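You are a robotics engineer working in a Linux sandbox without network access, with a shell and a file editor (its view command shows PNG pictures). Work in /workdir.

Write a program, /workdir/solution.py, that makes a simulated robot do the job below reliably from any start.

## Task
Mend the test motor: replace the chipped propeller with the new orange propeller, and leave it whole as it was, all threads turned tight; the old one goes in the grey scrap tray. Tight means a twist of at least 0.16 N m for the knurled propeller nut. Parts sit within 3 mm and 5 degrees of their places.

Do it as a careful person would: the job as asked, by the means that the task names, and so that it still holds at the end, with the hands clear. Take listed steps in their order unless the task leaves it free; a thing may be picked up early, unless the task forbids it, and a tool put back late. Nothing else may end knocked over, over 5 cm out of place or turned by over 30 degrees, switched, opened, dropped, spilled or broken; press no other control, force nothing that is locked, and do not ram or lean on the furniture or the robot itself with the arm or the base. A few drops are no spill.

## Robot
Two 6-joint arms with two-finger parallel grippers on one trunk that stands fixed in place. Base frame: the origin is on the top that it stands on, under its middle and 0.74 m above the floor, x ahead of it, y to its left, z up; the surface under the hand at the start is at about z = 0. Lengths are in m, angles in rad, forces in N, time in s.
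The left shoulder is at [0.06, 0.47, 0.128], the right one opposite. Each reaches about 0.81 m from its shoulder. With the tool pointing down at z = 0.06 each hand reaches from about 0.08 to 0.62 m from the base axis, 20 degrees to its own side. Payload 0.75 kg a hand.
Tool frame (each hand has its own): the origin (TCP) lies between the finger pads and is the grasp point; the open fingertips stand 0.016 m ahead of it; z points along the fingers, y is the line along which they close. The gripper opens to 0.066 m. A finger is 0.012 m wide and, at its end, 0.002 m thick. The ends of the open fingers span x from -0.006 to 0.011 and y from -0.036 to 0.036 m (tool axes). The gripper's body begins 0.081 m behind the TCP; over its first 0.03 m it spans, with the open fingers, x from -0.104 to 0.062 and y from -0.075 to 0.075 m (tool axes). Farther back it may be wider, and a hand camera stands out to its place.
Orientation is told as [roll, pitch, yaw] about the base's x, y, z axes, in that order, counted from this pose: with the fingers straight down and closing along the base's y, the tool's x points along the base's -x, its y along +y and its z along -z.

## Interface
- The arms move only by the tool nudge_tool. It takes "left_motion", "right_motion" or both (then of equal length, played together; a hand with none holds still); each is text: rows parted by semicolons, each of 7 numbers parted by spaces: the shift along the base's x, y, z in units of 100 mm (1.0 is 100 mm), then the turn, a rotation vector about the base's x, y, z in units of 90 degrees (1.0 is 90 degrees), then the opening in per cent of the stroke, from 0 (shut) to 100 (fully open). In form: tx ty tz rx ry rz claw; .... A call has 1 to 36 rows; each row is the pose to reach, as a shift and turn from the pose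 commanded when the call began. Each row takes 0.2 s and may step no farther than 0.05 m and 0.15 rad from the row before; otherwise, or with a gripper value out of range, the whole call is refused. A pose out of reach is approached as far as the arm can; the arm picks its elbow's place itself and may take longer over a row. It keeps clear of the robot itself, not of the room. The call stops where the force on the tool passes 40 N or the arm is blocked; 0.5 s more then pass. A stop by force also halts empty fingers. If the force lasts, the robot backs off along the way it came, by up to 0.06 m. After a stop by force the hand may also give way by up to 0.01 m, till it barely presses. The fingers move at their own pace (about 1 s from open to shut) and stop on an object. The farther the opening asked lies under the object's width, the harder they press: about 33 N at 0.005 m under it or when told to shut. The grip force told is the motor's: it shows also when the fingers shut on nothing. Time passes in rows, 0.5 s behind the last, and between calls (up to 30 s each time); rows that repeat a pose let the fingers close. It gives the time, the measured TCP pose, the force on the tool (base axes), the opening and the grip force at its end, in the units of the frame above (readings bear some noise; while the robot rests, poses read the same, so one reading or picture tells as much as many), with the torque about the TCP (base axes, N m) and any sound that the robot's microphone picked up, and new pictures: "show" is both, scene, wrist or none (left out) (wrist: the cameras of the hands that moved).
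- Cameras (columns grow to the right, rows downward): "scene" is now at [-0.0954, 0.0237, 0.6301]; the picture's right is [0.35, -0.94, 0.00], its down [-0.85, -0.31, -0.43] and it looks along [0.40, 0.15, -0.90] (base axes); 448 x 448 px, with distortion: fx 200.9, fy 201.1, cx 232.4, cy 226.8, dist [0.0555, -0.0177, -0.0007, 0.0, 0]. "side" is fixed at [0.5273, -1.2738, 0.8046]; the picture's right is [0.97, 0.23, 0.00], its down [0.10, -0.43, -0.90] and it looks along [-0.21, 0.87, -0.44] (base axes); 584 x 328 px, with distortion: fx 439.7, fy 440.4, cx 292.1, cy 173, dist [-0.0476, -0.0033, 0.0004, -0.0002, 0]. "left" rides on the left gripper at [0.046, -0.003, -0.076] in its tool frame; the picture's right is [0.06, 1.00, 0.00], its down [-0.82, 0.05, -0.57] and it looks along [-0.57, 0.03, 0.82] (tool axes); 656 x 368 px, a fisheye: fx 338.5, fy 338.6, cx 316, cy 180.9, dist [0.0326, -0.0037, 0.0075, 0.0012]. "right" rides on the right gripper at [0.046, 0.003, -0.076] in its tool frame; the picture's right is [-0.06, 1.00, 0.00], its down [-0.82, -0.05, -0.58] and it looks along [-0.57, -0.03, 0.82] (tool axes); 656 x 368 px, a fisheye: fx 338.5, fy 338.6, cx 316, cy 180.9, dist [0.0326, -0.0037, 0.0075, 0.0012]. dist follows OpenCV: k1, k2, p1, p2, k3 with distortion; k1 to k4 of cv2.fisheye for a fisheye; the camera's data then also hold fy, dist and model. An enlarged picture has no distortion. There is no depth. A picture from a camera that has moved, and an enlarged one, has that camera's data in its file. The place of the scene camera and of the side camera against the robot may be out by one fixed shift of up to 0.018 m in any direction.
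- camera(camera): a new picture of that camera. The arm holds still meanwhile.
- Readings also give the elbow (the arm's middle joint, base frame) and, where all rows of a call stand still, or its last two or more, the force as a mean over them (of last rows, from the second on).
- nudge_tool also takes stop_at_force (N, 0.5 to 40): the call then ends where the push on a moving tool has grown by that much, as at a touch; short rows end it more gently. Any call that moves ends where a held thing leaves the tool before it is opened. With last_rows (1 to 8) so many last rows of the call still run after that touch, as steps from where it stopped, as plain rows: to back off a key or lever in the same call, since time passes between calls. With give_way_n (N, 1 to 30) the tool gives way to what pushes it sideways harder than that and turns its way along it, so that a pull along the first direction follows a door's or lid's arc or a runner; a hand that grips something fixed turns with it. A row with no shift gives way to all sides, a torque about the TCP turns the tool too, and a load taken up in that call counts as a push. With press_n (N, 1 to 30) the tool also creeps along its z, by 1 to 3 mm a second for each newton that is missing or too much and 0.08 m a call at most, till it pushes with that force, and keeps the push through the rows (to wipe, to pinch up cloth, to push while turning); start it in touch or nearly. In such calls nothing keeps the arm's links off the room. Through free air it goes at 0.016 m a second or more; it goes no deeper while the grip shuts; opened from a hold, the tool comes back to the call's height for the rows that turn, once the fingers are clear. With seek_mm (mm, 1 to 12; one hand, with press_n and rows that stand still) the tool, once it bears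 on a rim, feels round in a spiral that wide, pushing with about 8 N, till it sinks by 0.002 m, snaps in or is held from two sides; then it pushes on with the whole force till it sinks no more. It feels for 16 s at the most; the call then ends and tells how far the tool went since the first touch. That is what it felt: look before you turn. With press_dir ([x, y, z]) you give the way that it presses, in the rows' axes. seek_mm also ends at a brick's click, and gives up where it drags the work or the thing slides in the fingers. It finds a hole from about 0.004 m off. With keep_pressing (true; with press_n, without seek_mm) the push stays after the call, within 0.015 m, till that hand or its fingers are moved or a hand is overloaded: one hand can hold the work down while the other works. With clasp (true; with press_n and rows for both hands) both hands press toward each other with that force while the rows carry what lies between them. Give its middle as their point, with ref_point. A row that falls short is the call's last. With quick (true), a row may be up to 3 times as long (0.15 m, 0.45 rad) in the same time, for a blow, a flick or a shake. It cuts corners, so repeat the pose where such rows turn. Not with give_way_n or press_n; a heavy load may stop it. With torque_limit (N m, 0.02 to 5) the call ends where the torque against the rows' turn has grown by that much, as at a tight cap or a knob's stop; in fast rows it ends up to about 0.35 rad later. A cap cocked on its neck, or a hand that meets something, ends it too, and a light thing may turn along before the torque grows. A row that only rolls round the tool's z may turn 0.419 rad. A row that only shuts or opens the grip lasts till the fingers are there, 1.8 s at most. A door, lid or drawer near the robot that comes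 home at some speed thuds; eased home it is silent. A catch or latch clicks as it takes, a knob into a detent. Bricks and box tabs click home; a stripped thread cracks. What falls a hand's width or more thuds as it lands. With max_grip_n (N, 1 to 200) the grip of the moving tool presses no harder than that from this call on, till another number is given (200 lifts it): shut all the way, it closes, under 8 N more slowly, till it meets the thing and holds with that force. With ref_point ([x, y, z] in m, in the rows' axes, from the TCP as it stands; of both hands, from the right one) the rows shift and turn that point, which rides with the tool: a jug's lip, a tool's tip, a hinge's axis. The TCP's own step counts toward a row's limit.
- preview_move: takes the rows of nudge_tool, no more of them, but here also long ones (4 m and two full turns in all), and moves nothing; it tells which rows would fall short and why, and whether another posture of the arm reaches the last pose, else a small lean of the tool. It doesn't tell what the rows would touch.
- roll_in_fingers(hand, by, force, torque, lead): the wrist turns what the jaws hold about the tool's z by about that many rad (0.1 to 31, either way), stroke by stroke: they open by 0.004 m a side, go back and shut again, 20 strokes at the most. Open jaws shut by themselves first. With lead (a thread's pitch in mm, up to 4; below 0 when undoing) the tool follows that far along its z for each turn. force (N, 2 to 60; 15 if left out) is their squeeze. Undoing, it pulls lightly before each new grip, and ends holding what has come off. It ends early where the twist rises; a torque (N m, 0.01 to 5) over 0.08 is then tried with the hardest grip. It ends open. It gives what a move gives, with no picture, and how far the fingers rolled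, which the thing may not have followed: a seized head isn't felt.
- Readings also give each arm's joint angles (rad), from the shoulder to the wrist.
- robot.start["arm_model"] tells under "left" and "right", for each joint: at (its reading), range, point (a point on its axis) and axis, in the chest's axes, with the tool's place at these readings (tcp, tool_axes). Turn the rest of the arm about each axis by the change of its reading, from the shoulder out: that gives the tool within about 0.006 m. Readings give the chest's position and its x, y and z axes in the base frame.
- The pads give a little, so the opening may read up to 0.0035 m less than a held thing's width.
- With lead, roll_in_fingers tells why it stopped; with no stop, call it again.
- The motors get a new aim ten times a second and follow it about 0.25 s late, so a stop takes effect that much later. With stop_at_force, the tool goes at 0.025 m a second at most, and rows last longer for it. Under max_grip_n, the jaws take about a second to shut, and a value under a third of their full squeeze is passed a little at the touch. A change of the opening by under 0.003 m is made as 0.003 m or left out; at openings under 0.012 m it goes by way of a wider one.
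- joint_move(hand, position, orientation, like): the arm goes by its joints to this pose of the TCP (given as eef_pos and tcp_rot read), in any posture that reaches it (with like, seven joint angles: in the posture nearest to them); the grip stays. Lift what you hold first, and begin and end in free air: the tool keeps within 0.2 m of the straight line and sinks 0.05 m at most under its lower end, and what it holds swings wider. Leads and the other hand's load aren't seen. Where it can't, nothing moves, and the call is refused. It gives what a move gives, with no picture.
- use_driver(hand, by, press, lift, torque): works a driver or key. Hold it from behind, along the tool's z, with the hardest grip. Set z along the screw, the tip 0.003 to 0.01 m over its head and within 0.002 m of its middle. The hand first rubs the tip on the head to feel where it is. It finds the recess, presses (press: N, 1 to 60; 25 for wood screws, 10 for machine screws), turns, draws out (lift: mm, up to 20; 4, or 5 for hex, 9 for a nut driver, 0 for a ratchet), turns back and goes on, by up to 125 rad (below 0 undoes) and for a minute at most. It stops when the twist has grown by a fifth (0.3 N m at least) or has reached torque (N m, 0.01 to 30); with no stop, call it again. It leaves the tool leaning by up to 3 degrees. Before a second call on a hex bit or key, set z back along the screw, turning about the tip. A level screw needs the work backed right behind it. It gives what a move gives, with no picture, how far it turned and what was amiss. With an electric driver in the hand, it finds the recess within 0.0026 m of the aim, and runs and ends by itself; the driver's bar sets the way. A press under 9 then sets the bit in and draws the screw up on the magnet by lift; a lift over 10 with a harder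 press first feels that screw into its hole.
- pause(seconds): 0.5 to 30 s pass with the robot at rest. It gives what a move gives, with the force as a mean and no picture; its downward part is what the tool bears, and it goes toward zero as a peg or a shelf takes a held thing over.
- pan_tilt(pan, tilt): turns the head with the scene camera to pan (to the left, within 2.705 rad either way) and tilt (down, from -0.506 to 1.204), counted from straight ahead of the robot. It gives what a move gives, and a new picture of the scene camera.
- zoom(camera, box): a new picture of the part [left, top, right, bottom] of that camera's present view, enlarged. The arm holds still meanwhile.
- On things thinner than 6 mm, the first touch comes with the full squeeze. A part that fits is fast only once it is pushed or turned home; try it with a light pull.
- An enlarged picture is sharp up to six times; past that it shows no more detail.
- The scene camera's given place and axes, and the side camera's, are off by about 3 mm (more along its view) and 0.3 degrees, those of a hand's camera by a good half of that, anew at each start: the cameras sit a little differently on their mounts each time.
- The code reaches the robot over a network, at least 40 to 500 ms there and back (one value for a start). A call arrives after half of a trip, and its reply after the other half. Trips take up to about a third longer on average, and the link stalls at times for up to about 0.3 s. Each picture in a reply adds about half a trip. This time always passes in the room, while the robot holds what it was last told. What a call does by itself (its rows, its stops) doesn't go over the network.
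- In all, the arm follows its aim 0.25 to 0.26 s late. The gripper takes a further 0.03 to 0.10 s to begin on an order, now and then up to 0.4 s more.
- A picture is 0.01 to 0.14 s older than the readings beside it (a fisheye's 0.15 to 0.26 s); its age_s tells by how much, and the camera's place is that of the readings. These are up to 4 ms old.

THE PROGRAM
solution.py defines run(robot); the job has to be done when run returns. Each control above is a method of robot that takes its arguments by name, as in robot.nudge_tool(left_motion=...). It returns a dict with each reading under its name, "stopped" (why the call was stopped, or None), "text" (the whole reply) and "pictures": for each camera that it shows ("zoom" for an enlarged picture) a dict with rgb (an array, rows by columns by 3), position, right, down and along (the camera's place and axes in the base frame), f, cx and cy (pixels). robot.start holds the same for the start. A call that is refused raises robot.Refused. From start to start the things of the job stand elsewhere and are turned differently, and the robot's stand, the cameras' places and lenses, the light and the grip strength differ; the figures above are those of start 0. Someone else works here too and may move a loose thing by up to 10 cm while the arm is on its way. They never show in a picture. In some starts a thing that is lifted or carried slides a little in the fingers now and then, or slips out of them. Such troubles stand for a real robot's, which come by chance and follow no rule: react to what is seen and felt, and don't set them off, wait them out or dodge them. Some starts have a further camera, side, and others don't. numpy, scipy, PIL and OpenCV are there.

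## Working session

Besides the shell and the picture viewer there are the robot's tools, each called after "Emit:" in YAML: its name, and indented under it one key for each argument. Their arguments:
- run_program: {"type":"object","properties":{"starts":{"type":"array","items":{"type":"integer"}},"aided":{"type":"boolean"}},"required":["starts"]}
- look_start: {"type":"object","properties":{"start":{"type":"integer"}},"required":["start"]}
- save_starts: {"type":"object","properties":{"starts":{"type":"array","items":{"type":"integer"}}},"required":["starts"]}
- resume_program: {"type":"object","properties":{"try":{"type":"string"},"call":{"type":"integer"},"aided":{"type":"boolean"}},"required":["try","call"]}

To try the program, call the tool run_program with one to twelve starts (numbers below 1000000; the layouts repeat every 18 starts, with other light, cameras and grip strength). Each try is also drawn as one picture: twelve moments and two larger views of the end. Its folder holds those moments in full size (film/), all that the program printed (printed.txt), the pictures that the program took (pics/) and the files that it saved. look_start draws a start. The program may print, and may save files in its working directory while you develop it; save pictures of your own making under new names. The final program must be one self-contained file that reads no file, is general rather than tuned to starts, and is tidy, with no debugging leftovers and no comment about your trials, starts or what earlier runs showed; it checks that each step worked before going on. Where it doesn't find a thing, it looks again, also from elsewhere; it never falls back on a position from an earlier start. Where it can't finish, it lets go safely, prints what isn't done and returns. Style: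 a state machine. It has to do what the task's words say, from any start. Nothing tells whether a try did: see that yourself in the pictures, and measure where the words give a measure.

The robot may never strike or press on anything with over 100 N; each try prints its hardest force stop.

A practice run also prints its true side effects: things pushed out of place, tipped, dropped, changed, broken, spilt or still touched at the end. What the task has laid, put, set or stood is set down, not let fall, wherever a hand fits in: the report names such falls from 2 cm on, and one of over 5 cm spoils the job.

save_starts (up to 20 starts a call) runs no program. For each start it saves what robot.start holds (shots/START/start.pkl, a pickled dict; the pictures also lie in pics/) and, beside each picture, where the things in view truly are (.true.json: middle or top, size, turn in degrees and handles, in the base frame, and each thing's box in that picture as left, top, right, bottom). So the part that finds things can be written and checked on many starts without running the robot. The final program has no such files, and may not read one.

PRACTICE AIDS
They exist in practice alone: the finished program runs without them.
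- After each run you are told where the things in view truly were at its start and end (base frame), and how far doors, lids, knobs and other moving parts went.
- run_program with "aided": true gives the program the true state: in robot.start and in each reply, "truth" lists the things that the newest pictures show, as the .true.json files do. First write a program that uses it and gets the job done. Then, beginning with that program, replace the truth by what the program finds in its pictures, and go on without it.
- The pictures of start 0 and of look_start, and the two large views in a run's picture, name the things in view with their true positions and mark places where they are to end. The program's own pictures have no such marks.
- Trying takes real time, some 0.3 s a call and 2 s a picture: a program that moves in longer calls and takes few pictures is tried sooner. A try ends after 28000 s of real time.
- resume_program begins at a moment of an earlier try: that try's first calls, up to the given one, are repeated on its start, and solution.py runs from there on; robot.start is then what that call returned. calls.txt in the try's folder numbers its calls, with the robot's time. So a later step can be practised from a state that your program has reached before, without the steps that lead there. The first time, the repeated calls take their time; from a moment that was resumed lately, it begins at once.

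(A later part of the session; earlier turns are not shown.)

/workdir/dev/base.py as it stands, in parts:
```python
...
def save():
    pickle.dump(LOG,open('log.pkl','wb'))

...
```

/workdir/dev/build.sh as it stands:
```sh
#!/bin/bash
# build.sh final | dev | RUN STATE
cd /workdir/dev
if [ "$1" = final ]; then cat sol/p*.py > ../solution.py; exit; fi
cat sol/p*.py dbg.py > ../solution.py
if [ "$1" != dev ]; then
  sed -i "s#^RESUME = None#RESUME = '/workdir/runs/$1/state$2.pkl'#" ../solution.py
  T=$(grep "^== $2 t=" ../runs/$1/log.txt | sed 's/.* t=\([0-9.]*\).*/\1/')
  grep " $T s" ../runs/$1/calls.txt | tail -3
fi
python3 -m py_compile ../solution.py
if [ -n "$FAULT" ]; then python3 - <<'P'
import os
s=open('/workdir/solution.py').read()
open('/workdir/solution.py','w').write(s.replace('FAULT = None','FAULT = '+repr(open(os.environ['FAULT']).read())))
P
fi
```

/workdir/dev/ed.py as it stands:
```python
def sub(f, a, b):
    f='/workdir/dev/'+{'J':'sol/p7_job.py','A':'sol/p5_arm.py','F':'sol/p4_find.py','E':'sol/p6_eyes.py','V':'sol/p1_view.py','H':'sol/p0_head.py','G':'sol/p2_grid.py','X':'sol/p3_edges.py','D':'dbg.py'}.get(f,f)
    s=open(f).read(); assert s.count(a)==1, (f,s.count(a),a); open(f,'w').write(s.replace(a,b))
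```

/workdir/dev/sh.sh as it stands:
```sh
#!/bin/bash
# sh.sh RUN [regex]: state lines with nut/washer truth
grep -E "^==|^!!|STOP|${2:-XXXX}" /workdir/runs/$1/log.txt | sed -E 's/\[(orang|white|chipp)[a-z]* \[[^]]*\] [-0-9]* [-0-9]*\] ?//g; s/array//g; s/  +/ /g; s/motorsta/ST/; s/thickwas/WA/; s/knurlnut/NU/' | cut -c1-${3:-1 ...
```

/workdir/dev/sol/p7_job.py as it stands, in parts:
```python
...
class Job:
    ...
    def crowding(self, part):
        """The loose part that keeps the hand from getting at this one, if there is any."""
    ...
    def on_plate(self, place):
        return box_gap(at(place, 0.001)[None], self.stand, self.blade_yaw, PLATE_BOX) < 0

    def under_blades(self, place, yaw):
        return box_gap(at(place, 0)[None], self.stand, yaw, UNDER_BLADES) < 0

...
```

```bash
cd /workdir/dev; cp -r sol sol_bak7; python3 - <<'P'
from ed import sub
sub('J', """                  if self.under_blades(part.place, self.blade_yaw) or self.on_plate(part.place) and not self.on_motor]""",
"""                  if self.under_blades(part.place, self.blade_yaw) or self.on_plate(part.place)]""")
sub('J', """            return self.crowding(part) is not None
""", """            return self.crowding(part) is not None or bool(self.on_motor) and self.on_plate(part.place)
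""")
P
ls ../runs | grep 071; ./sh.sh 071_start16 '^==|Trouble|While|:' 170 | head -50; cat f_loop.py
```

```text
071_start0
071_start1
071_start13
071_start16
071_start17
071_start3
071_start4
071_start8
== 1 t=0.0 SURVEY 
== 2 t=17.9 TAKE_OFF spinner [ST [348. 85. 61.] -90 0] 
 SOUND 38.1 heard: pop {'heard': 'pop'}
== 3 t=43.0 SET_ASIDE spinner [ST [348. 85. 61.] -90 0] 
== 4 t=64.5 UNSCREW nut [ST [348. 85. 61.] -90 0] 
== 5 t=207.9 TAKE_OFF nut [ST [348. 85. 61.] -90 0] [NU [348. 85. 112.] -3 0] [WA [348. 85. 93.] -90 0]
== 6 t=241.5 SET_ASIDE nut [ST [348. 85. 61.] -90 0] [NU [349. 85. 136.] -4 0] [WA [348. 85. 93.] -90 0]
!! SET_ASIDE (nut): DROPPED
== 7 t=255.1 SEARCH nut [ST [348. 85. 61.] -90 0] [NU [394. 42. 19.] 169 0] [WA [348. 85. 93.] -90 0]
!! While looking for the nut: the hand cannot get at that place
!! SEARCH (nut): it cannot be found
== 8 t=395.6 SEARCH nut [ST [348. 85. 61.] -90 0] [NU [394. 42. 19.] 169 0] [WA [348. 85. 93.] -90 0]
!! While looking for the nut: the hand cannot get at that place
import random
rnd = random.Random(int(abs(P.start['left_eef_pos'][0]) * 1e6) + 3)
WHICH = job.nut
ROUNDS = 5
n = [0]
_sa, _ns, _search = job.set_aside, job.next_step, job.search
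def truth(tag):
    P.camera(camera='scene'); P.camera(camera='left')
    o = P.truth.get('knurled propeller nut' if WHICH is job.nut else 'thick washer')
    say(tag, n[0], P.t, o and (o['t'], np.round(np.array(o['centre']) * 1000, 1), round(o['yaw']), round(o['tilt'])), 'stand', np.round(job.stand * 1000))
def set_aside(part):
    if part is not WHICH or job.awkward and n[0]: return _sa(part)
    if n[0] >= ROUNDS: raise SystemExit
    n[0] += 1
    job.visits.clear()
    arm = job.arm
    spot, _ = job.free_spot(part)
    job.travel(at(job.stand, TRAVEL_HEIGHT), *job.stance)
    way = at(spot - job.stand, 0); far = np.linalg.norm(way); d = rnd.uniform(0, 0.09)
    _f = arm.follow
    def follow(aims, *a, **k):
        k0 = min(int(d / 0.025), len(aims) - 1)
        aims = (aims + [aims[-1]] * 4)[:k0 + 5]
        arm.least_width = -1; arm.opening = 50
        return _f(aims, [0] * k0 + [50] * (len(aims) - k0))
    arm.follow = follow
    try:
        p = at(spot, TRAVEL_HEIGHT); yw = job.stance[0] + bearing(p - arm.shoulder) - bearing(job.stand - arm.shoulder); arm.go(p, arm.reaching(p, yw, job.stance[1]))
    except Trouble as t: say('FAULTMOVE', t)
    finally: del arm.follow
    arm.grip(0); P.pause(seconds=3)
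    raise Trouble('DROPPED')
def search(part):
    try: return _search(part)
    finally:
        truth('AFTER_SEARCH')
        if job.visits[State.SEARCH, part] > 1 and job.lost: raise SystemExit
def next_step():
    if n[0] and not job.lost and not job.held and WHICH not in job.on_motor: return State.PICK_UP, WHICH
    return _ns()
job.set_aside, job.next_step, job.search = set_aside, next_step, search
```

```bash
cd /workdir/dev; cat dbg.py | head -120; ./build.sh 071_start16 7
```

```text
# ================= development wrapper
import pickle, traceback, os
np.set_printoptions(precision=1, suppress=True, linewidth=200)
RESUME = None
TINT = [0, 0]
FAULT = None
def log(*a):
    with open('log.txt', 'a') as f: print(*a, file=f)
_print = print
def print(*a, file=None):
    if file: return _print(*a, file=file)
    _print(*a); log('!!', *a)
class Proxy:
    def __init__(s, robot):
        s._r = robot; s.start = robot.start; s.Refused = robot.Refused; s.t = robot.start.get('time_s', 0); s.truth = {}; s.n = 0
    def __getattr__(s, k):
        f = getattr(s._r, k)
        def g(**kw):
            r = f(**kw); s.t = r.get('time_s', s.t); s.n += 1
            for o in r.get('truth') or []: s.truth[o['name']] = dict(o, t=s.t)
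            for l in r.get('text', '').split('\n'):
                if 'sound' in l.lower() or 'heard' in l.lower(): log('      SOUND', s.t, l, {k: v for k, v in r.items() if 'hear' in k or 'sound' in k})
            if any('out of reach' in x for x in r): log('      SHORT', s.t, k, [v for x, v in r.items() if 'out of reach' in x])
            if r.get('stopped'): log('      STOP', s.t, k, r['stopped'])
            return r
        return g
def mm(x): return np.round(np.asarray(x, float) * 1000, 1)
def wrap(owner, name, after):
    f = owner[name] if isinstance(owner, dict) else getattr(owner, name)
    def g(*a, **k):
        r = f(*a, **k)
        try: after(r, *a, **k)
        except Exception: traceback.print_exc()
        return r
    if isinstance(owner, dict): owner[name] = g
    else: setattr(owner, name, g)
def run(robot):
    P = Proxy(robot); G = globals(); G = Job.work.__globals__
    def say(*a): log('   ', *a)
    wrap(Eyes, 'look', lambda r, e: say('look', P.t, e.fixed, mm(e.arm.place_error), np.degrees(turn_of(e.arm.axes_error)), 'tcp', mm(e.arm.place)))
    wrap(G, 'blade_direction', lambda r, *a: say('blades', round(math.degrees(r[0]), 1), round(r[1], 2)))
    wrap(G, 'find_rectangle', lambda r, v, g, sp, h, *a: h is TRAY_HALVES and say('trayshare', round(r[2], 2)))
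    wrap(G, 'tint_round', lambda r, *a: TINT.__setitem__(slice(None), r))
    wrap(G, 'countersink', lambda r, *a: say('sink', round(r, 1)))
    def swung(r, j, tips, *a):
        if isinstance(tips, Part): tips = a[0]
        P.camera(camera='scene'); o = P.truth.get('thick washer' if j.washer.upside_down else 'knurled propeller nut'); say('swing', P.t, 'tips', mm(j.arm.place + j.arm.axes @ PINCH), 'aim', mm(tips), 'pitch', round(math.degrees(pitch_of(j.arm.axes))), 'F', j.arm.force, 'NU', o and (o['t'], mm(o['centre']), o['tilt']))
    wrap(Job, 'swing', swung); wrap(Job, 'tip_down', swung); wrap(Job, 'tipping_spot', lambda r, *a: say('tipspot', mm(r[0]), round(math.degrees(r[1]))))
    wrap(G, 'find_lock', lambda r, *a: say('lock', np.degrees(r)))
    wrap(G, 'likeness', lambda r, *a: say('likeness', round(r, 2)))
    _rest = Arm.come_to_rest
    def come_to_rest(a):
        p, st = a.read_place, a.still; _rest(a)
        if not st and np.abs(a.read_place - p).max() > 0.0004: say('creep', mm(a.read_place - p))
    Arm.come_to_rest = come_to_rest
    import zlib
    def pose(v):
        with open('poses.txt', 'a') as f: f.write(f'{zlib.crc32(np.ascontiguousarray(v.rgb).tobytes())} {P.t} ' + ' '.join(f'{x:.6f}' for x in np.r_[v.place, v.axes.ravel()]) + '\n')
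    for nm in ('look', 'close_up', 'overview'): wrap(Eyes, nm, lambda r, *a, **k: pose(r))
    wrap(G, 'ring_tilt', lambda r, v, rad, m, *a: say('tilt', mm(r[0] - m), round(math.degrees(r[1]), 1)))
    wrap(G, 'ring_on_shaft', lambda r, *a: say('onshaft', mm(r[0]), round(r[1], 2)))
    wrap(G, 'find_ring', lambda r, v, rad, g, *a, **k: len(rad) == 1 and say('tip', mm(r[0][:2]), 'd', mm(r[0] - g)[:2], round(r[1], 2)))
    wrap(Arm, 'press', lambda r, a, *b, **k: say('press', P.t, r, 'tcp', mm(a.place), 'F', a.force, mm(a.width)))
    wrap(G, 'find_plate', lambda r, *a: say('plate', mm(r[0][:2]), round(math.degrees(r[1]), 1), round(r[2], 2)))
    wrap(Part, 'find', lambda r, p, v, g, *a, **k: (k.get('cell') != 0.0006 and a[-1] != 0.0007) and say('find', p.name, mm(r[0]), 'd', mm(r[0] - g), round(r[1], 2)))
    wrap(Part, 'recognise', lambda r, p, v, g, *a, **k: say('recog', p.name, round(r, 2), 'tint %.2f %.2f' % tuple(TINT)))
    wrap(Part, 'lie', lambda r, p, v, g, *a, **k: k.get("cell") != 0.0007 and r[0].tilt and say('lie', p.name, mm(r[0].place), round(math.degrees(r[0].yaw)), round(math.degrees(r[0].tilt)), round(r[1], 2)))
    wrap(Job, 'approach', lambda r, j, p, *a, **k: say('approach', mm(p.place), np.degrees(r)))
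    wrap(Job, 'likely_places', lambda r, *a: say('likely', [mm(x) for x in r]))
    wrap(Job, 'see_tray', lambda r, j, *a: say('tray', mm(j.tray[0]), round(math.degrees(j.tray[1]), 1)))
    wrap(Job, 'check_hold', lambda r, j: say('hold', r, mm(j.hold), round(math.degrees(j.hold_skew), 1)))
    wrap(Job, 'choose_stance', lambda r, j: say('stance', np.degrees(j.stance), 'mount', mm(j.eyes.mount - j.eyes.told_mount), round(j.eyes.mount_fit, 2), 'mat', mm(j.eyes.mat).ravel()))
    wrap(Arm, 'slide', lambda r, a, p, *b, **k: say('slide', P.t, r, mm(p - a.place), 'z', mm(a.place[2]), 'F', a.force))
    wrap(Arm, 'settle', lambda r, a, p, *b, **k: say('settle', P.t, mm(p - a.place)))
    wrap(Arm, 'grip', lambda r, a, g, *b: say('grip', P.t, mm(g), mm(a.width), 'tcp', mm(a.place), 'F', a.force))
    wrap(Arm, 'roll', lambda r, a, to, **k: say('roll', P.t, round(to, 2), round(a.joints[ROLL], 3), 'T', a.twist, 'tcp', mm(a.place), 'F', a.force, mm(a.width)))
    if RESUME:
        job = pickle.load(open(RESUME, 'rb')) if False else None
        job = Job.__new__(Job); job.__dict__ = unpack(pickle.load(open(RESUME, 'rb')), P)
    else:
        job = Job(P)
    try:
        if FAULT: exec(FAULT, dict(G, job=job, P=P, say=say, mm=mm))
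    except SystemExit: return
    step = job.next_step; count = [0]
    def next_step():
        st, part = step(); count[0] += 1
        names = ('stand', 'nut', 'washer', 'spinner', 'propeller')
        log(f'== {count[0]} t={P.t} {st.name} {part.name if part else ""}', ' '.join(f"[{n.split()[0][:5]}{n.split()[-1][:3]} {mm(o['centre'])} {o['yaw']:.0f} {o['tilt']:.0f}]" for n, o in P.truth.items() if any(k in n for k in names) and 'centre' in o))
        pickle.dump(pack(job), open(f'state{count[0]}.pkl', 'wb'))
        return st, part
    job.next_step = next_step
    try: job.work()
    except SystemExit: pass
def pack(job):
    parts = [k for k, v in job.__dict__.items() if isinstance(v, Part) and k not in ('held', 'lost')]
    def p(v):
        if isinstance(v, Part): return ('PART', [k for k in parts if getattr(job, k) is v][0])
        if isinstance(v, (Arm, Eyes, View, Plan)): return ('OBJ', type(v).__name__, {k: p(x) for k, x in v.__dict__.items() if k not in ('robot', 'arm', 'tone')})
        if isinstance(v, list): return [p(x) for x in v]
        return v
    return {k: p(v) for k, v in job.__dict__.items() if k not in ('robot', 'visits', 'troubles') and k not in parts and not callable(v)}, {k: getattr(job, k).__dict__ for k in parts}
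def unpack(data, robot):
    d, ps = data; parts = {}
    for k, v in ps.items(): parts[k] = Part.__new__(Part); parts[k].__dict__ = dict(v, tilt=v.get('tilt', 0.0))
    def u(v):
        if isinstance(v, tuple) and len(v) and isinstance(v[0], str) and v[0] == 'PART': return parts[v[1]]
        if isinstance(v, tuple) and len(v) and isinstance(v[0], str) and v[0] == 'OBJ':
            c = dict(Arm=Arm, Eyes=Eyes, View=View, Plan=Plan)[v[1]]; o = c.__new__(c); o.__dict__ = {k: u(x) for k, x in v[2].items()}
            if c is View: o.tone = 50 * np.log(o.rgb.astype(np.float32) + 12)
            return o
        if isinstance(v, list): return [u(x) for x in v]
        return v
    d = {k: u(v) for k, v in d.items()}; d.update(parts, robot=robot, visits=Counter(), troubles=(Trouble, getattr(robot, 'Refused', Trouble), ValueError, cv2.error))
    d.setdefault('dropped', False); d.setdefault('home', None); d.setdefault('lock_sides', [d['blade_yaw'] - math.pi / 2] if d['blade_yaw'] else None); d.setdefault('tip_missed', False); d['arm'].__dict__.setdefault('least_width', -1.0); d.pop('nut_upside_down', False)
    d['arm'].robot = d['eyes'].robot = robot; d['eyes'].arm = d['arm']
    return d
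165 255.1 s nudge_tool
```

Emit:
resume_program:
  try: "071_start16"
  call: 165
  aided: true

```text
start 16: the program ran to its end; ended at 983 s after 499 calls; force stops 0; side effects: none; picture: runs/072_start16/film.png
truly, at the start (base frame, m): motor test stand middle [0.348, 0.085, 0.061], turned -90.0 degrees; orange propeller middle [0.346, 0.27, 0.006], turned 148.0 degrees; white spinner cone middle [0.348, 0.085, 0.115], turned -90.0 degrees; chipped propeller middle [0.348, 0.095, 0.083], turned -90.0 degrees; scrap top [0.265, -0.099, 0.004], turned -92.0 degrees; grey scrap tray middle [0.265, -0.099, 0.011], turned -92.0 degrees; leaflet middle [0.612, 0.149, 0.133], turned -93.0 degrees; yellow supply lead middle [0.316, -0.25, 0.003]; yellow plug middle [0.355, -0.29, 0.006], turned -90.0 degrees; white plug middle [0.375, -0.343, 0.006], turned -90.0 degrees; white lead middle [0.279, -0.395, 0.002]
truly, at the end (base frame, m): motor test stand middle [0.347, 0.086, 0.061], turned -90.0 degrees; orange propeller middle [0.348, 0.085, 0.083], turned -90.0 degrees; white spinner cone middle [0.347, 0.086, 0.115], turned -88.0 degrees; chipped propeller middle [0.274, -0.102, 0.01], turned -180.0 degrees; scrap top [0.265, -0.099, 0.004], turned -92.0 degrees; white lead middle [0.279, -0.395, 0.002]; white plug middle [0.375, -0.447, 0.006], turned -90.0 degrees; red plug middle [0.378, -0.493, 0.006], turned -90.0 degrees; white plug middle [0.375, -0.343, 0.006], turned -90.0 degrees; yellow plug middle [0.355, -0.29, 0.006], turned -90.0 degrees; yellow supply lead middle [0.316, -0.25, 0.003]; purple hard-case pack middle [0.472, -0.625, 0.028], turned -90.0 degrees; grey scrap tray middle [0.265, -0.099, 0.011],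 turned -92.0 degrees
While looking for the nut: the hand cannot get at that place
PICK_UP (new propeller): it is not where it was
The motor is mended.
```

```bash
cd /workdir/dev; ./build.sh final; python3 -m py_compile ../solution.py; awk 'length > 120 {print FILENAME": "FNR}' ../solution.py; cp ../solution.py final_v2.py; diff final_v1.py final_v2.py
```

```text
1173c1173
<         self.stand = self.blade_yaw = self.lock_sides = self.stance = self.plan = self.tray = None
---
>         self.stand = self.home = self.blade_yaw = self.lock_sides = self.stance = self.plan = self.tray = None
1188c1188
<                   if self.under_blades(part.place, self.blade_yaw) or self.on_plate(part.place) and not self.on_motor]
---
>                   if self.under_blades(part.place, self.blade_yaw) or self.on_plate(part.place)]
1668c1668
<         self.surveyed = True
---
>         self.surveyed, self.home = True, None
1804c1804,1807
<         """Set the open fingers round the nut, their turning axis on its middle, and note how high it stands."""
---
>         """Set the open fingers round the nut, and note how high it stands.
> 
>         A stroke draws the stand toward the fingers' turning axis, so that is set a little toward where it first stood.
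>         """
1820c1823,1824
<         place = at(self.stand, TURNING_HEIGHT)
---
>         self.home = self.stand if self.home is None else self.home
>         place = at(self.stand + np.clip(0.7 * (self.home - self.stand), -0.001, 0.001), TURNING_HEIGHT)
1976c1980
<             return self.crowding(part) is not None
---
>             return self.crowding(part) is not None or bool(self.on_motor) and self.on_plate(part.place)
```

Emit:
run_program:
  starts: [600,601,602,603,604,605,606,607,608,609,610,611]

```text
start 600: the program ran to its end; ended at 703 s after 566 calls; force stops 0; side effects: none; picture: runs/073_start600/film.png
truly, at the start (base frame, m): motor test stand middle [0.289, 0.057, 0.061], turned -107.0 degrees; orange propeller middle [0.254, 0.212, 0.006], turned 178.0 degrees; white spinner cone middle [0.289, 0.057, 0.115], turned -107.0 degrees; chipped propeller middle [0.292, 0.067, 0.083], turned -107.0 degrees; scrap top [0.272, -0.092, 0.004], turned -94.0 degrees; grey scrap tray middle [0.272, -0.092, 0.011], turned -94.0 degrees; yellow supply lead middle [0.316, -0.25, 0.003]; leaflet middle [0.629, 0.175, 0.133], turned -85.0 degrees; yellow plug middle [0.355, -0.29, 0.006], turned -90.0 degrees; white plug middle [0.375, -0.343, 0.006], turned -90.0 degrees; white lead middle [0.279, -0.395, 0.002]; white plug middle [0.375, -0.447, 0.006], turned -90.0 degrees
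truly, at the end (base frame, m): motor test stand middle [0.289, 0.058, 0.061], turned -107.0 degrees; orange propeller middle [0.289, 0.058, 0.083], turned -107.0 degrees; white spinner cone middle [0.289, 0.058, 0.115], turned -108.0 degrees; chipped propeller middle [0.282, -0.094, 0.01], turned 177.0 degrees; scrap top [0.272, -0.089, 0.004], turned -94.0 degrees; white lead middle [0.279, -0.395, 0.002]; white plug middle [0.375, -0.447, 0.006], turned -90.0 degrees; red plug middle [0.378, -0.493, 0.006], turned -90.0 degrees; white plug middle [0.375, -0.343, 0.006], turned -90.0 degrees; yellow plug middle [0.355, -0.29, 0.006], turned -90.0 degrees; yellow supply lead middle [0.316, -0.25, 0.003]; purple hard-case pack middle [0.472, -0.625, 0.028], turned -90.0 degrees; grey scrap tray middle [0.272, -0.089, 0.011], turned -94.0 degrees
The motor is mended.

start 601: the program ran to its end; ended at 750 s after 570 calls; force stops 0; side effects: none; picture: runs/073_start601/film.png
truly, at the start (base frame, m): motor test stand middle [0.315, 0.146, 0.061], turned -25.0 degrees; orange propeller middle [0.296, 0.281, 0.006], turned -6.0 degrees; white spinner cone middle [0.315, 0.146, 0.115], turned -25.0 degrees; chipped propeller middle [0.306, 0.151, 0.083], turned -25.0 degrees; scrap top [0.201, -0.063, 0.004], turned -83.0 degrees; purple hard-case pack middle [0.422, -0.575, 0.028], turned -90.0 degrees; red plug middle [0.328, -0.443, 0.006], turned -90.0 degrees; white plug middle [0.324, -0.397, 0.006], turned -90.0 degrees; white plug middle [0.324, -0.293, 0.006], turned -90.0 degrees; white lead middle [0.229, -0.345, 0.002]; yellow plug middle [0.305, -0.24, 0.006], turned -90.0 degrees; yellow supply lead middle [0.266,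 -0.201, 0.003]
truly, at the end (base frame, m): motor test stand middle [0.313, 0.148, 0.061], turned -26.0 degrees; orange propeller middle [0.313, 0.147, 0.083], turned 154.0 degrees; white spinner cone middle [0.313, 0.148, 0.115], turned -27.0 degrees; chipped propeller middle [0.211, -0.065, 0.01], turned -173.0 degrees; scrap top [0.201, -0.063, 0.004], turned -83.0 degrees; purple hard-case pack middle [0.422, -0.575, 0.028], turned -90.0 degrees; red plug middle [0.328, -0.443, 0.006], turned -90.0 degrees; white plug middle [0.324, -0.397, 0.006], turned -90.0 degrees; white plug middle [0.324, -0.293, 0.006], turned -90.0 degrees; white lead middle [0.229, -0.345, 0.002]; yellow plug middle [0.305, -0.24, 0.006], turned -90.0 degrees; yellow supply lead middle [0.266, -0.201, 0.003]
The motor is mended.

start 602: the program ran to its end; ended at 802 s after 612 calls; force stops 0; side effects: none; picture: runs/073_start602/film.png
truly, at the start (base frame, m): motor test stand middle [0.369, 0.073, 0.061], turned -64.0 degrees; orange propeller middle [0.24, 0.244, 0.006], turned -21.0 degrees; white spinner cone middle [0.369, 0.073, 0.115], turned -64.0 degrees; chipped propeller middle [0.365, 0.082, 0.083], turned -64.0 degrees; scrap top [0.245, -0.111, 0.004], turned -83.0 degrees; grey scrap tray middle [0.245, -0.111, 0.011], turned -83.0 degrees; yellow supply lead middle [0.316, -0.25, 0.003]; yellow plug middle [0.355, -0.29, 0.006], turned -90.0 degrees; leaflet middle [0.632, 0.106, 0.133], turned -88.0 degrees; white plug middle [0.375, -0.343, 0.006], turned -90.0 degrees; white lead middle [0.279, -0.395, 0.002]; white plug middle [0.375, -0.447, 0.006], turned -90.0 degrees
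truly, at the end (base frame, m): motor test stand middle [0.369, 0.076, 0.061], turned -63.0 degrees; orange propeller middle [0.369, 0.076, 0.083], turned -64.0 degrees; white spinner cone middle [0.369, 0.076, 0.115], turned -61.0 degrees; chipped propeller middle [0.256, -0.116, 0.01], turned -172.0 degrees; scrap top [0.245, -0.111, 0.004], turned -83.0 degrees; white lead middle [0.279, -0.395, 0.002]; white plug middle [0.375, -0.447, 0.006], turned -90.0 degrees; red plug middle [0.378, -0.493, 0.006], turned -90.0 degrees; white plug middle [0.375, -0.343, 0.006], turned -90.0 degrees; yellow plug middle [0.355, -0.29, 0.006], turned -90.0 degrees; yellow supply lead middle [0.316, -0.25, 0.003]; purple hard-case pack middle [0.472, -0.625, 0.028], turned -90.0 degrees; grey scrap tray middle [0.245, -0.111, 0.011], turned -83.0 degrees
The motor is mended.

start 603: the program ran to its end; ended at 932 s after 629 calls; force stops 0; side effects: none; picture: runs/073_start603/film.png
truly, at the start (base frame, m): motor test stand middle [0.444, 0.046, 0.061], turned -98.0 degrees; orange propeller middle [0.198, 0.113, 0.006], turned 167.0 degrees; white spinner cone middle [0.444, 0.046, 0.115], turned -98.0 degrees; chipped propeller middle [0.446, 0.056, 0.083], turned -98.0 degrees; scrap top [0.294, -0.122, 0.004], turned -88.0 degrees; grey scrap tray middle [0.294, -0.122, 0.011], turned -88.0 degrees; yellow supply lead middle [0.316, -0.251, 0.003]; yellow plug middle [0.355, -0.29, 0.006], turned -90.0 degrees; white plug middle [0.374, -0.343, 0.006], turned -90.0 degrees; white lead middle [0.279, -0.395, 0.002]; leaflet middle [0.653, 0.069, 0.133], turned -90.0 degrees; white plug middle [0.374, -0.447, 0.006], turned -90.0 degrees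; red plug middle [0.378, -0.493, 0.006], turned -90.0 degrees
truly, at the end (base frame, m): motor test stand middle [0.444, 0.046, 0.061], turned -98.0 degrees; orange propeller middle [0.444, 0.047, 0.083], turned -98.0 degrees; white spinner cone middle [0.444, 0.046, 0.115], turned -108.0 degrees; chipped propeller middle [0.304, -0.126, 0.01], turned -170.0 degrees; scrap top [0.291, -0.116, 0.004], turned -87.0 degrees; white lead middle [0.279, -0.395, 0.002]; white plug middle [0.374, -0.447, 0.006], turned -90.0 degrees; red plug middle [0.378, -0.493, 0.006], turned -90.0 degrees; white plug middle [0.374, -0.343, 0.006], turned -90.0 degrees; yellow plug middle [0.355, -0.29, 0.006], turned -90.0 degrees; yellow supply lead middle [0.316, -0.251, 0.003]; purple hard-case pack middle [0.472, -0.625, 0.028], turned -90.0 degrees; grey scrap tray middle [0.291, -0.116, 0.011], turned -87.0 degrees
The motor is mended.

start 604: the program ran to its end; ended at 703 s after 603 calls; force stops 0; side effects: none; picture: runs/073_start604/film.png
truly, at the start (base frame, m): motor test stand middle [0.344, 0.117, 0.061], turned -66.0 degrees; orange propeller middle [0.254, 0.319, 0.006], turned -39.0 degrees; white spinner cone middle [0.344, 0.117, 0.115], turned -66.0 degrees; chipped propeller middle [0.34, 0.126, 0.083], turned -66.0 degrees; scrap top [0.23, -0.069, 0.004], turned -72.0 degrees; white plug middle [0.324, -0.447, 0.006], turned -90.0 degrees; red plug middle [0.328, -0.493, 0.006], turned -90.0 degrees; purple hard-case pack middle [0.422, -0.625, 0.028], turned -90.0 degrees; white plug middle [0.324, -0.343, 0.006], turned -90.0 degrees; white lead middle [0.229, -0.395, 0.002]; yellow plug middle [0.305, -0.29, 0.006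], turned -90.0 degrees; yellow supply lead middle [0.266, -0.251, 0.003]; leaflet middle [0.566, 0.057, 0.133], turned -88.0 degrees
truly, at the end (base frame, m): motor test stand middle [0.344, 0.117, 0.061], turned -66.0 degrees; orange propeller middle [0.344, 0.117, 0.083], turned 114.0 degrees; white spinner cone middle [0.344, 0.117, 0.115], turned -67.0 degrees; chipped propeller middle [0.242, -0.067, 0.01], turned -161.0 degrees; scrap top [0.23, -0.069, 0.004], turned -72.0 degrees; white plug middle [0.324, -0.447, 0.006], turned -90.0 degrees; red plug middle [0.328, -0.493, 0.006], turned -90.0 degrees; purple hard-case pack middle [0.422, -0.625, 0.028], turned -90.0 degrees; white plug middle [0.324, -0.343, 0.006], turned -90.0 degrees; white lead middle [0.229, -0.395, 0.002]; yellow plug middle [0.305, -0.29, 0.006], turned -90.0 degrees; yellow supply lead middle [0.266, -0.251, 0.003]
PICK_UP (new propeller): it is not where it was
The motor is mended.

start 605: the program ran to its end; ended at 731 s after 597 calls; force stops 0; side effects: none; picture: runs/073_start605/film.png
truly, at the start (base frame, m): motor test stand middle [0.344, 0.16, 0.061], turned -71.0 degrees; orange propeller middle [0.367, 0.332, 0.006], turned -1.0 degrees; white spinner cone middle [0.344, 0.16, 0.115], turned -71.0 degrees; chipped propeller middle [0.341, 0.169, 0.083], turned -71.0 degrees; scrap top [0.292, 0.012, 0.004], turned -91.0 degrees; purple hard-case pack middle [0.472, -0.525, 0.028], turned -90.0 degrees; red plug middle [0.378, -0.393, 0.006], turned -90.0 degrees; white plug middle [0.374, -0.347, 0.006], turned -90.0 degrees; white lead middle [0.279, -0.295, 0.002]; white plug middle [0.374, -0.243, 0.006], turned -90.0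 degrees; yellow plug middle [0.355, -0.19, 0.006], turned -90.0 degrees; yellow supply lead middle [0.316, -0.151, 0.003]; green receiver battery middle [0.358, -0.85, 0.015], turned -6.0 degrees; orange receiver middle [0.258, -0.85, 0.009], turned -170.0 degrees
truly, at the end (base frame, m): motor test stand middle [0.344, 0.16, 0.061], turned -71.0 degrees; orange propeller middle [0.344, 0.16, 0.083], turned 109.0 degrees; white spinner cone middle [0.344, 0.16, 0.115], turned -69.0 degrees; chipped propeller middle [0.301, 0.009, 0.01], turned 178.0 degrees; scrap top [0.292, 0.012, 0.004], turned -91.0 degrees; purple hard-case pack middle [0.472, -0.525, 0.028], turned -90.0 degrees; red plug middle [0.378, -0.393, 0.006], turned -90.0 degrees; white plug middle [0.374, -0.347, 0.006], turned -90.0 degrees; white lead middle [0.279, -0.295, 0.002]; white plug middle [0.374, -0.243, 0.006], turned -90.0 degrees; yellow plug middle [0.355, -0.19, 0.006], turned -90.0 degrees; yellow supply lead middle [0.316, -0.151, 0.003]; green receiver battery middle [0.358, -0.85, 0.015], turned -6.0 degrees; orange receiver middle [0.258, -0.85, 0.009], turned -170.0 degrees
The motor is mended.

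start 606: the program ran to its end; ended at 821 s after 625 calls; force stops 0; side effects: none; picture: runs/073_start606/film.png
truly, at the start (base frame, m): motor test stand middle [0.375, 0.141, 0.061], turned -92.0 degrees; orange propeller middle [0.365, 0.355, 0.006], turned -48.0 degrees; white spinner cone middle [0.375, 0.141, 0.115], turned -92.0 degrees; chipped propeller middle [0.375, 0.151, 0.083], turned -92.0 degrees; scrap top [0.229, -0.085, 0.004], turned -66.0 degrees; grey scrap tray middle [0.229, -0.085, 0.011], turned -66.0 degrees; yellow supply lead middle [0.316, -0.25, 0.003]; yellow plug middle [0.355, -0.29, 0.006], turned -90.0 degrees; leaflet middle [0.629, 0.012, 0.133], turned -86.0 degrees; white plug middle [0.375, -0.343, 0.006], turned -90.0 degrees; white lead middle [0.279, -0.395, 0.002]
truly, at the end (base frame, m): motor test stand middle [0.374, 0.142, 0.061], turned -92.0 degrees; orange propeller middle [0.374, 0.143, 0.083], turned 88.0 degrees; white spinner cone middle [0.374, 0.142, 0.115], turned -108.0 degrees; chipped propeller middle [0.24, -0.083, 0.01], turned -155.0 degrees; scrap top [0.229, -0.085, 0.004], turned -66.0 degrees; white lead middle [0.279, -0.395, 0.002]; white plug middle [0.375, -0.447, 0.006], turned -90.0 degrees; white plug middle [0.375, -0.343, 0.006], turned -90.0 degrees; red plug middle [0.378, -0.493, 0.006], turned -90.0 degrees; yellow plug middle [0.355, -0.29, 0.006], turned -90.0 degrees; yellow supply lead middle [0.316, -0.25, 0.003]; purple hard-case pack middle [0.472, -0.625, 0.028], turned -90.0 degrees; grey scrap tray middle [0.229, -0.085, 0.011], turned -66.0 degrees
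PICK_UP (nut): it is not where it was
The motor is mended.

start 607: the program ran to its end; ended at 732 s after 579 calls; force stops 0; side effects: none; picture: runs/073_start607/film.png
truly, at the start (base frame, m): motor test stand middle [0.326, 0.129, 0.061], turned -97.0 degrees; orange propeller middle [0.274, 0.304, 0.006], turned 30.0 degrees; white spinner cone middle [0.326, 0.129, 0.115], turned -97.0 degrees; chipped propeller middle [0.327, 0.139, 0.083], turned -97.0 degrees; scrap top [0.277, -0.07, 0.004], turned -73.0 degrees; red plug middle [0.378, -0.493, 0.006], turned -90.0 degrees; white plug middle [0.374, -0.447, 0.006], turned -90.0 degrees; white plug middle [0.374, -0.343, 0.006], turned -90.0 degrees; white lead middle [0.279, -0.395, 0.002]; purple hard-case pack middle [0.472, -0.625, 0.028], turned -90.0 degrees; yellow plug middle [0.355, -0.29, 0.006], turned -90.0 degrees; yellow supply lead middle [0.316, -0.251, 0.003]; leaflet middle [0.618, 0.117, 0.133], turned -87.0 degrees
truly, at the end (base frame, m): motor test stand middle [0.327, 0.129, 0.061], turned -97.0 degrees; orange propeller middle [0.327, 0.13, 0.083], turned -97.0 degrees; white spinner cone middle [0.327, 0.129, 0.115], turned -95.0 degrees; chipped propeller middle [0.286, -0.07, 0.01], turned -162.0 degrees; scrap top [0.277, -0.07, 0.004], turned -73.0 degrees; white plug middle [0.374, -0.447, 0.006], turned -90.0 degrees; red plug middle [0.378, -0.493, 0.006], turned -90.0 degrees; white plug middle [0.374, -0.343, 0.006], turned -90.0 degrees; white lead middle [0.279, -0.395, 0.002]; purple hard-case pack middle [0.472, -0.625, 0.028], turned -90.0 degrees; yellow plug middle [0.355, -0.29, 0.006], turned -90.0 degrees; yellow supply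 lead middle [0.316, -0.251, 0.003]
The motor is mended.

start 608: the program ran to its end; ended at 819 s after 575 calls; force stops 0; side effects: none; picture: runs/073_start608/film.png
truly, at the start (base frame, m): motor test stand middle [0.411, 0.073, 0.061], turned -110.0 degrees; orange propeller middle [0.337, 0.238, 0.006], turned -176.0 degrees; white spinner cone middle [0.411, 0.073, 0.115], turned -110.0 degrees; chipped propeller middle [0.414, 0.082, 0.083], turned -110.0 degrees; scrap top [0.285, -0.098, 0.004], turned -77.0 degrees; grey scrap tray middle [0.285, -0.098, 0.011], turned -77.0 degrees; yellow supply lead middle [0.316, -0.251, 0.003]; leaflet middle [0.624, -0.004, 0.133], turned -88.0 degrees; yellow plug middle [0.355, -0.29, 0.006], turned -90.0 degrees; white plug middle [0.374, -0.343, 0.006], turned -90.0 degrees; white lead middle [0.279, -0.395, 0.002]
truly, at the end (base frame, m): motor test stand middle [0.41, 0.074, 0.061], turned -110.0 degrees; orange propeller middle [0.41, 0.073, 0.083], turned 70.0 degrees; white spinner cone middle [0.41, 0.074, 0.115], turned -107.0 degrees; chipped propeller middle [0.277, -0.107, 0.01], turned 14.0 degrees; scrap top [0.285, -0.098, 0.004], turned -77.0 degrees; white lead middle [0.279, -0.395, 0.002]; white plug middle [0.374, -0.447, 0.006], turned -90.0 degrees; red plug middle [0.378, -0.493, 0.006], turned -90.0 degrees; white plug middle [0.374, -0.343, 0.006], turned -90.0 degrees; yellow plug middle [0.355, -0.29, 0.006], turned -90.0 degrees; yellow supply lead middle [0.316, -0.251, 0.003]; purple hard-case pack middle [0.472, -0.625, 0.028], turned -90.0 degrees; grey scrap tray middle [0.285, -0.098, 0.011], turned -77.0 degrees
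The motor is mended.

start 609: the program ran to its end; ended at 763 s after 592 calls; force stops 0; side effects: none; picture: runs/073_start609/film.png
truly, at the start (base frame, m): motor test stand middle [0.382, 0.099, 0.061], turned -67.0 degrees; orange propeller middle [0.33, 0.285, 0.006], turned 151.0 degrees; white spinner cone middle [0.382, 0.099, 0.115], turned -67.0 degrees; chipped propeller middle [0.379, 0.108, 0.083], turned -67.0 degrees; scrap top [0.263, -0.123, 0.004], turned -76.0 degrees; grey scrap tray middle [0.263, -0.123, 0.011], turned -76.0 degrees; yellow supply lead middle [0.316, -0.251, 0.003]; yellow plug middle [0.355, -0.29, 0.006], turned -90.0 degrees; leaflet middle [0.618, 0.097, 0.133], turned -86.0 degrees; white plug middle [0.374, -0.343, 0.006], turned -90.0 degrees; white lead middle [0.279, -0.395, 0.002]; white plug middle [0.374, -0.447, 0.006], turned -90.0 degrees
truly, at the end (base frame, m): motor test stand middle [0.383, 0.099, 0.061], turned -67.0 degrees; orange propeller middle [0.382, 0.099, 0.083], turned -67.0 degrees; white spinner cone middle [0.383, 0.099, 0.115], turned -43.0 degrees; chipped propeller middle [0.275, -0.124, 0.01], turned -164.0 degrees; scrap top [0.263, -0.122, 0.004], turned -76.0 degrees; white lead middle [0.279, -0.395, 0.002]; white plug middle [0.374, -0.447, 0.006], turned -90.0 degrees; red plug middle [0.378, -0.493, 0.006], turned -90.0 degrees; white plug middle [0.374, -0.343, 0.006], turned -90.0 degrees; yellow plug middle [0.355, -0.29, 0.006], turned -90.0 degrees; yellow supply lead middle [0.316, -0.251, 0.003]; purple hard-case pack middle [0.472, -0.625, 0.028], turned -90.0 degrees; grey scrap tray middle [0.263, -0.122, 0.011], turned -76.0 degrees
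The motor is mended.

start 610: the program ran to its end; ended at 695 s after 569 calls; force stops 0; side effects: none; picture: runs/073_start610/film.png
truly, at the start (base frame, m): motor test stand middle [0.348, 0.085, 0.061], turned -90.0 degrees; orange propeller middle [0.346, 0.27, 0.006], turned 148.0 degrees; white spinner cone middle [0.348, 0.085, 0.115], turned -90.0 degrees; chipped propeller middle [0.348, 0.094, 0.083], turned -90.0 degrees; scrap top [0.265, -0.099, 0.004], turned -92.0 degrees; grey scrap tray middle [0.265, -0.099, 0.011], turned -92.0 degrees; yellow supply lead middle [0.316, -0.251, 0.003]; leaflet middle [0.612, 0.149, 0.133], turned -93.0 degrees; yellow plug middle [0.355, -0.29, 0.006], turned -90.0 degrees; white plug middle [0.374, -0.343, 0.006], turned -90.0 degrees; white lead middle [0.279, -0.395, 0.002]
truly, at the end (base frame, m): motor test stand middle [0.347, 0.085, 0.061], turned -90.0 degrees; orange propeller middle [0.347, 0.085, 0.083], turned -90.0 degrees; white spinner cone middle [0.347, 0.085, 0.115], turned -84.0 degrees; chipped propeller middle [0.276, -0.104, 0.01], turned -179.0 degrees; scrap top [0.265, -0.098, 0.004], turned -92.0 degrees; white lead middle [0.279, -0.395, 0.002]; white plug middle [0.374, -0.447, 0.006], turned -90.0 degrees; red plug middle [0.378, -0.493, 0.006], turned -90.0 degrees; white plug middle [0.374, -0.343, 0.006], turned -90.0 degrees; yellow plug middle [0.355, -0.29, 0.006], turned -90.0 degrees; yellow supply lead middle [0.316, -0.251, 0.003]; purple hard-case pack middle [0.472, -0.625, 0.028], turned -90.0 degrees; grey scrap tray middle [0.265, -0.098, 0.011], turned -92.0 degrees
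The motor is mended.

start 611: the program ran to its end; ended at 664 s after 560 calls; force stops 0; side effects: none; picture: runs/073_start611/film.png
truly, at the start (base frame, m): motor test stand middle [0.265, 0.255, 0.061], turned -146.0 degrees; orange propeller middle [0.412, 0.281, 0.006], turned 99.0 degrees; white spinner cone middle [0.265, 0.255, 0.115], turned -146.0 degrees; chipped propeller middle [0.273, 0.26, 0.083], turned -146.0 degrees; scrap top [0.342, 0.029, 0.004], turned -102.0 degrees; purple hard-case pack middle [0.472, -0.525, 0.028], turned -90.0 degrees; red plug middle [0.378, -0.393, 0.006], turned -90.0 degrees; white plug middle [0.374, -0.347, 0.006], turned -90.0 degrees; white lead middle [0.279, -0.295, 0.002]; white plug middle [0.374, -0.243, 0.006], turned -90.0 degrees; yellow plug middle [0.355, -0.19, 0.006], turned -90.0 degrees; yellow supply lead middle [0.316, -0.151, 0.003]; green receiver battery middle [0.358, -0.85, 0.015], turned -6.0 degrees
truly, at the end (base frame, m): motor test stand middle [0.265, 0.255, 0.061], turned -146.0 degrees; orange propeller middle [0.266, 0.255, 0.083], turned 34.0 degrees; white spinner cone middle [0.265, 0.255, 0.115], turned -146.0 degrees; chipped propeller middle [0.348, 0.023, 0.01], turned 166.0 degrees; scrap top [0.342, 0.029, 0.004], turned -102.0 degrees; purple hard-case pack middle [0.472, -0.525, 0.028], turned -90.0 degrees; red plug middle [0.378, -0.393, 0.006], turned -90.0 degrees; white plug middle [0.374, -0.347, 0.006], turned -90.0 degrees; white lead middle [0.279, -0.295, 0.002]; white plug middle [0.374, -0.243, 0.006], turned -90.0 degrees; yellow plug middle [0.355, -0.19, 0.006], turned -90.0 degrees; yellow supply lead middle [0.316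, -0.151, 0.003]; green receiver battery middle [0.358, -0.85, 0.015], turned -6.0 degrees
The motor is mended.
```

View /workdir/runs/073_start603/film.png

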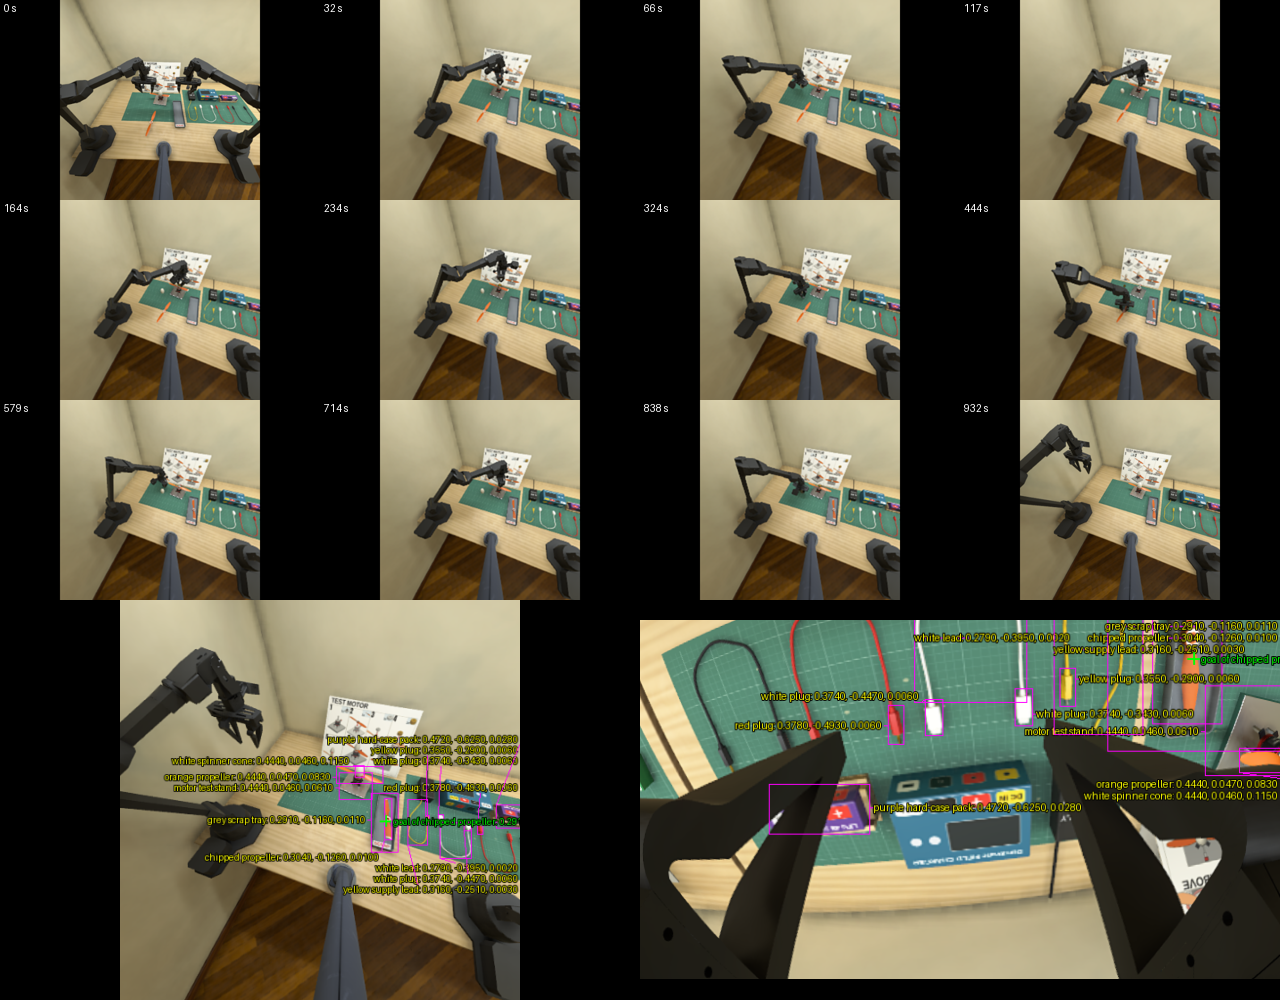

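```bash
cd /workdir; ls runs/073_start603 runs/073_start603/film; ls runs/073_start603/pics | wc -l; cat runs/073_start603/printed.txt; df -h /workdir | tail -1
```

```text
runs/073_start603:
calls.txt
film
film.png
pics
printed.txt
solution.py

runs/073_start603/film:
00_0s.png
01_32s.png
02_66s.png
03_117s.png
04_164s.png
05_234s.png
06_324s.png
07_444s.png
08_579s.png
09_714s.png
10_838s.png
11_932s.png
212
The motor is mended.
/dev/vda        252G   25G   57G  31% /
```

```bash
cd /workdir; awk '$2>340 && $2<430' runs/073_start603/calls.txt | head -80; ls runs/073_start603/pics | grep png | sed -n 30,62p | tr '\n' ' '
```

```text
212 340.1 s camera
213 340.8 s zoom
214 342.1 s nudge_tool
215 343.2 s nudge_tool
216 344.3 s nudge_tool
217 345.4 s nudge_tool
218 346.5 s nudge_tool
219 347.7 s nudge_tool
220 348.9 s nudge_tool
221 350.1 s nudge_tool
222 351.2 s nudge_tool
223 352.3 s nudge_tool
224 353.4 s nudge_tool
225 355.7 s nudge_tool
226 356.8 s nudge_tool
227 357.9 s nudge_tool
228 359.0 s nudge_tool
229 360.2 s nudge_tool
230 361.2 s nudge_tool
231 362.3 s nudge_tool
232 363.5 s nudge_tool
233 364.6 s nudge_tool
234 365.7 s nudge_tool
235 366.9 s nudge_tool
236 368.4 s nudge_tool
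237 368.9 s zoom
238 374.4 s nudge_tool
239 376.2 s nudge_tool
240 377.7 s pause
241 378.0 s camera
242 378.9 s zoom
243 381.0 s nudge_tool
244 382.3 s pause
245 382.8 s camera
246 383.6 s zoom
247 384.9 s nudge_tool
248 386.0 s nudge_tool
249 387.0 s nudge_tool
250 388.2 s nudge_tool
251 389.3 s nudge_tool
252 390.4 s nudge_tool
253 391.5 s nudge_tool
254 392.6 s nudge_tool
255 393.8 s nudge_tool
256 394.9 s nudge_tool
257 396.0 s nudge_tool
258 397.1 s nudge_tool
259 398.2 s nudge_tool
260 399.3 s nudge_tool
261 400.4 s nudge_tool
262 401.5 s nudge_tool
263 402.7 s nudge_tool
264 403.7 s nudge_tool
265 404.8 s nudge_tool
266 405.9 s nudge_tool
267 407.0 s nudge_tool
268 408.1 s nudge_tool
269 409.2 s nudge_tool
270 410.3 s nudge_tool
271 411.5 s nudge_tool
272 412.6 s nudge_tool
273 413.7 s nudge_tool
274 415.1 s nudge_tool
275 416.9 s nudge_tool
276 418.2 s pause
277 418.6 s camera
278 421.6 s nudge_tool
279 423.1 s nudge_tool
280 426.0 s nudge_tool
281 427.3 s nudge_tool
282 428.7 s pause
283 429.1 s camera
171_left.png 172_zoom.png 191_left.png 194_left.png 195_zoom.png 205_left.png 206_zoom.png 232_left.png 235_left.png 236_zoom.png 249_left.png 250_zoom.png 276_zoom.png 280_left.png 282_zoom.png 285_left.png 286_zoom.png 318_left.png 325_left.png 329_left.png 330_zoom.png 342_left.png 343_zoom.png 344_zoom.png 348_left.png 349_zoom.png 379_left.png 380_zoom.png 385_left.png 389_left.png 390_zoom.png 401_left.png 402_zoom.png 
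```

```bash
cd /workdir; python3 - <<'P'
from PIL import Image
ims=[Image.open(f'runs/073_start603/pics/{n}.png').convert('RGB') for n in ('280_left','282_zoom','285_left','286_zoom','318_left')]
W=Image.new('RGB',(1312+448,896))
W.paste(ims[0],(0,0)); W.paste(ims[2],(656,0)); W.paste(ims[4],(0,400)); W.paste(ims[1].resize((448,448)),(1312,0)); W.paste(ims[3].resize((448,448)),(1312,448))
W.save('dev/tmp_603.png')
P
```

```text
(no output)
```

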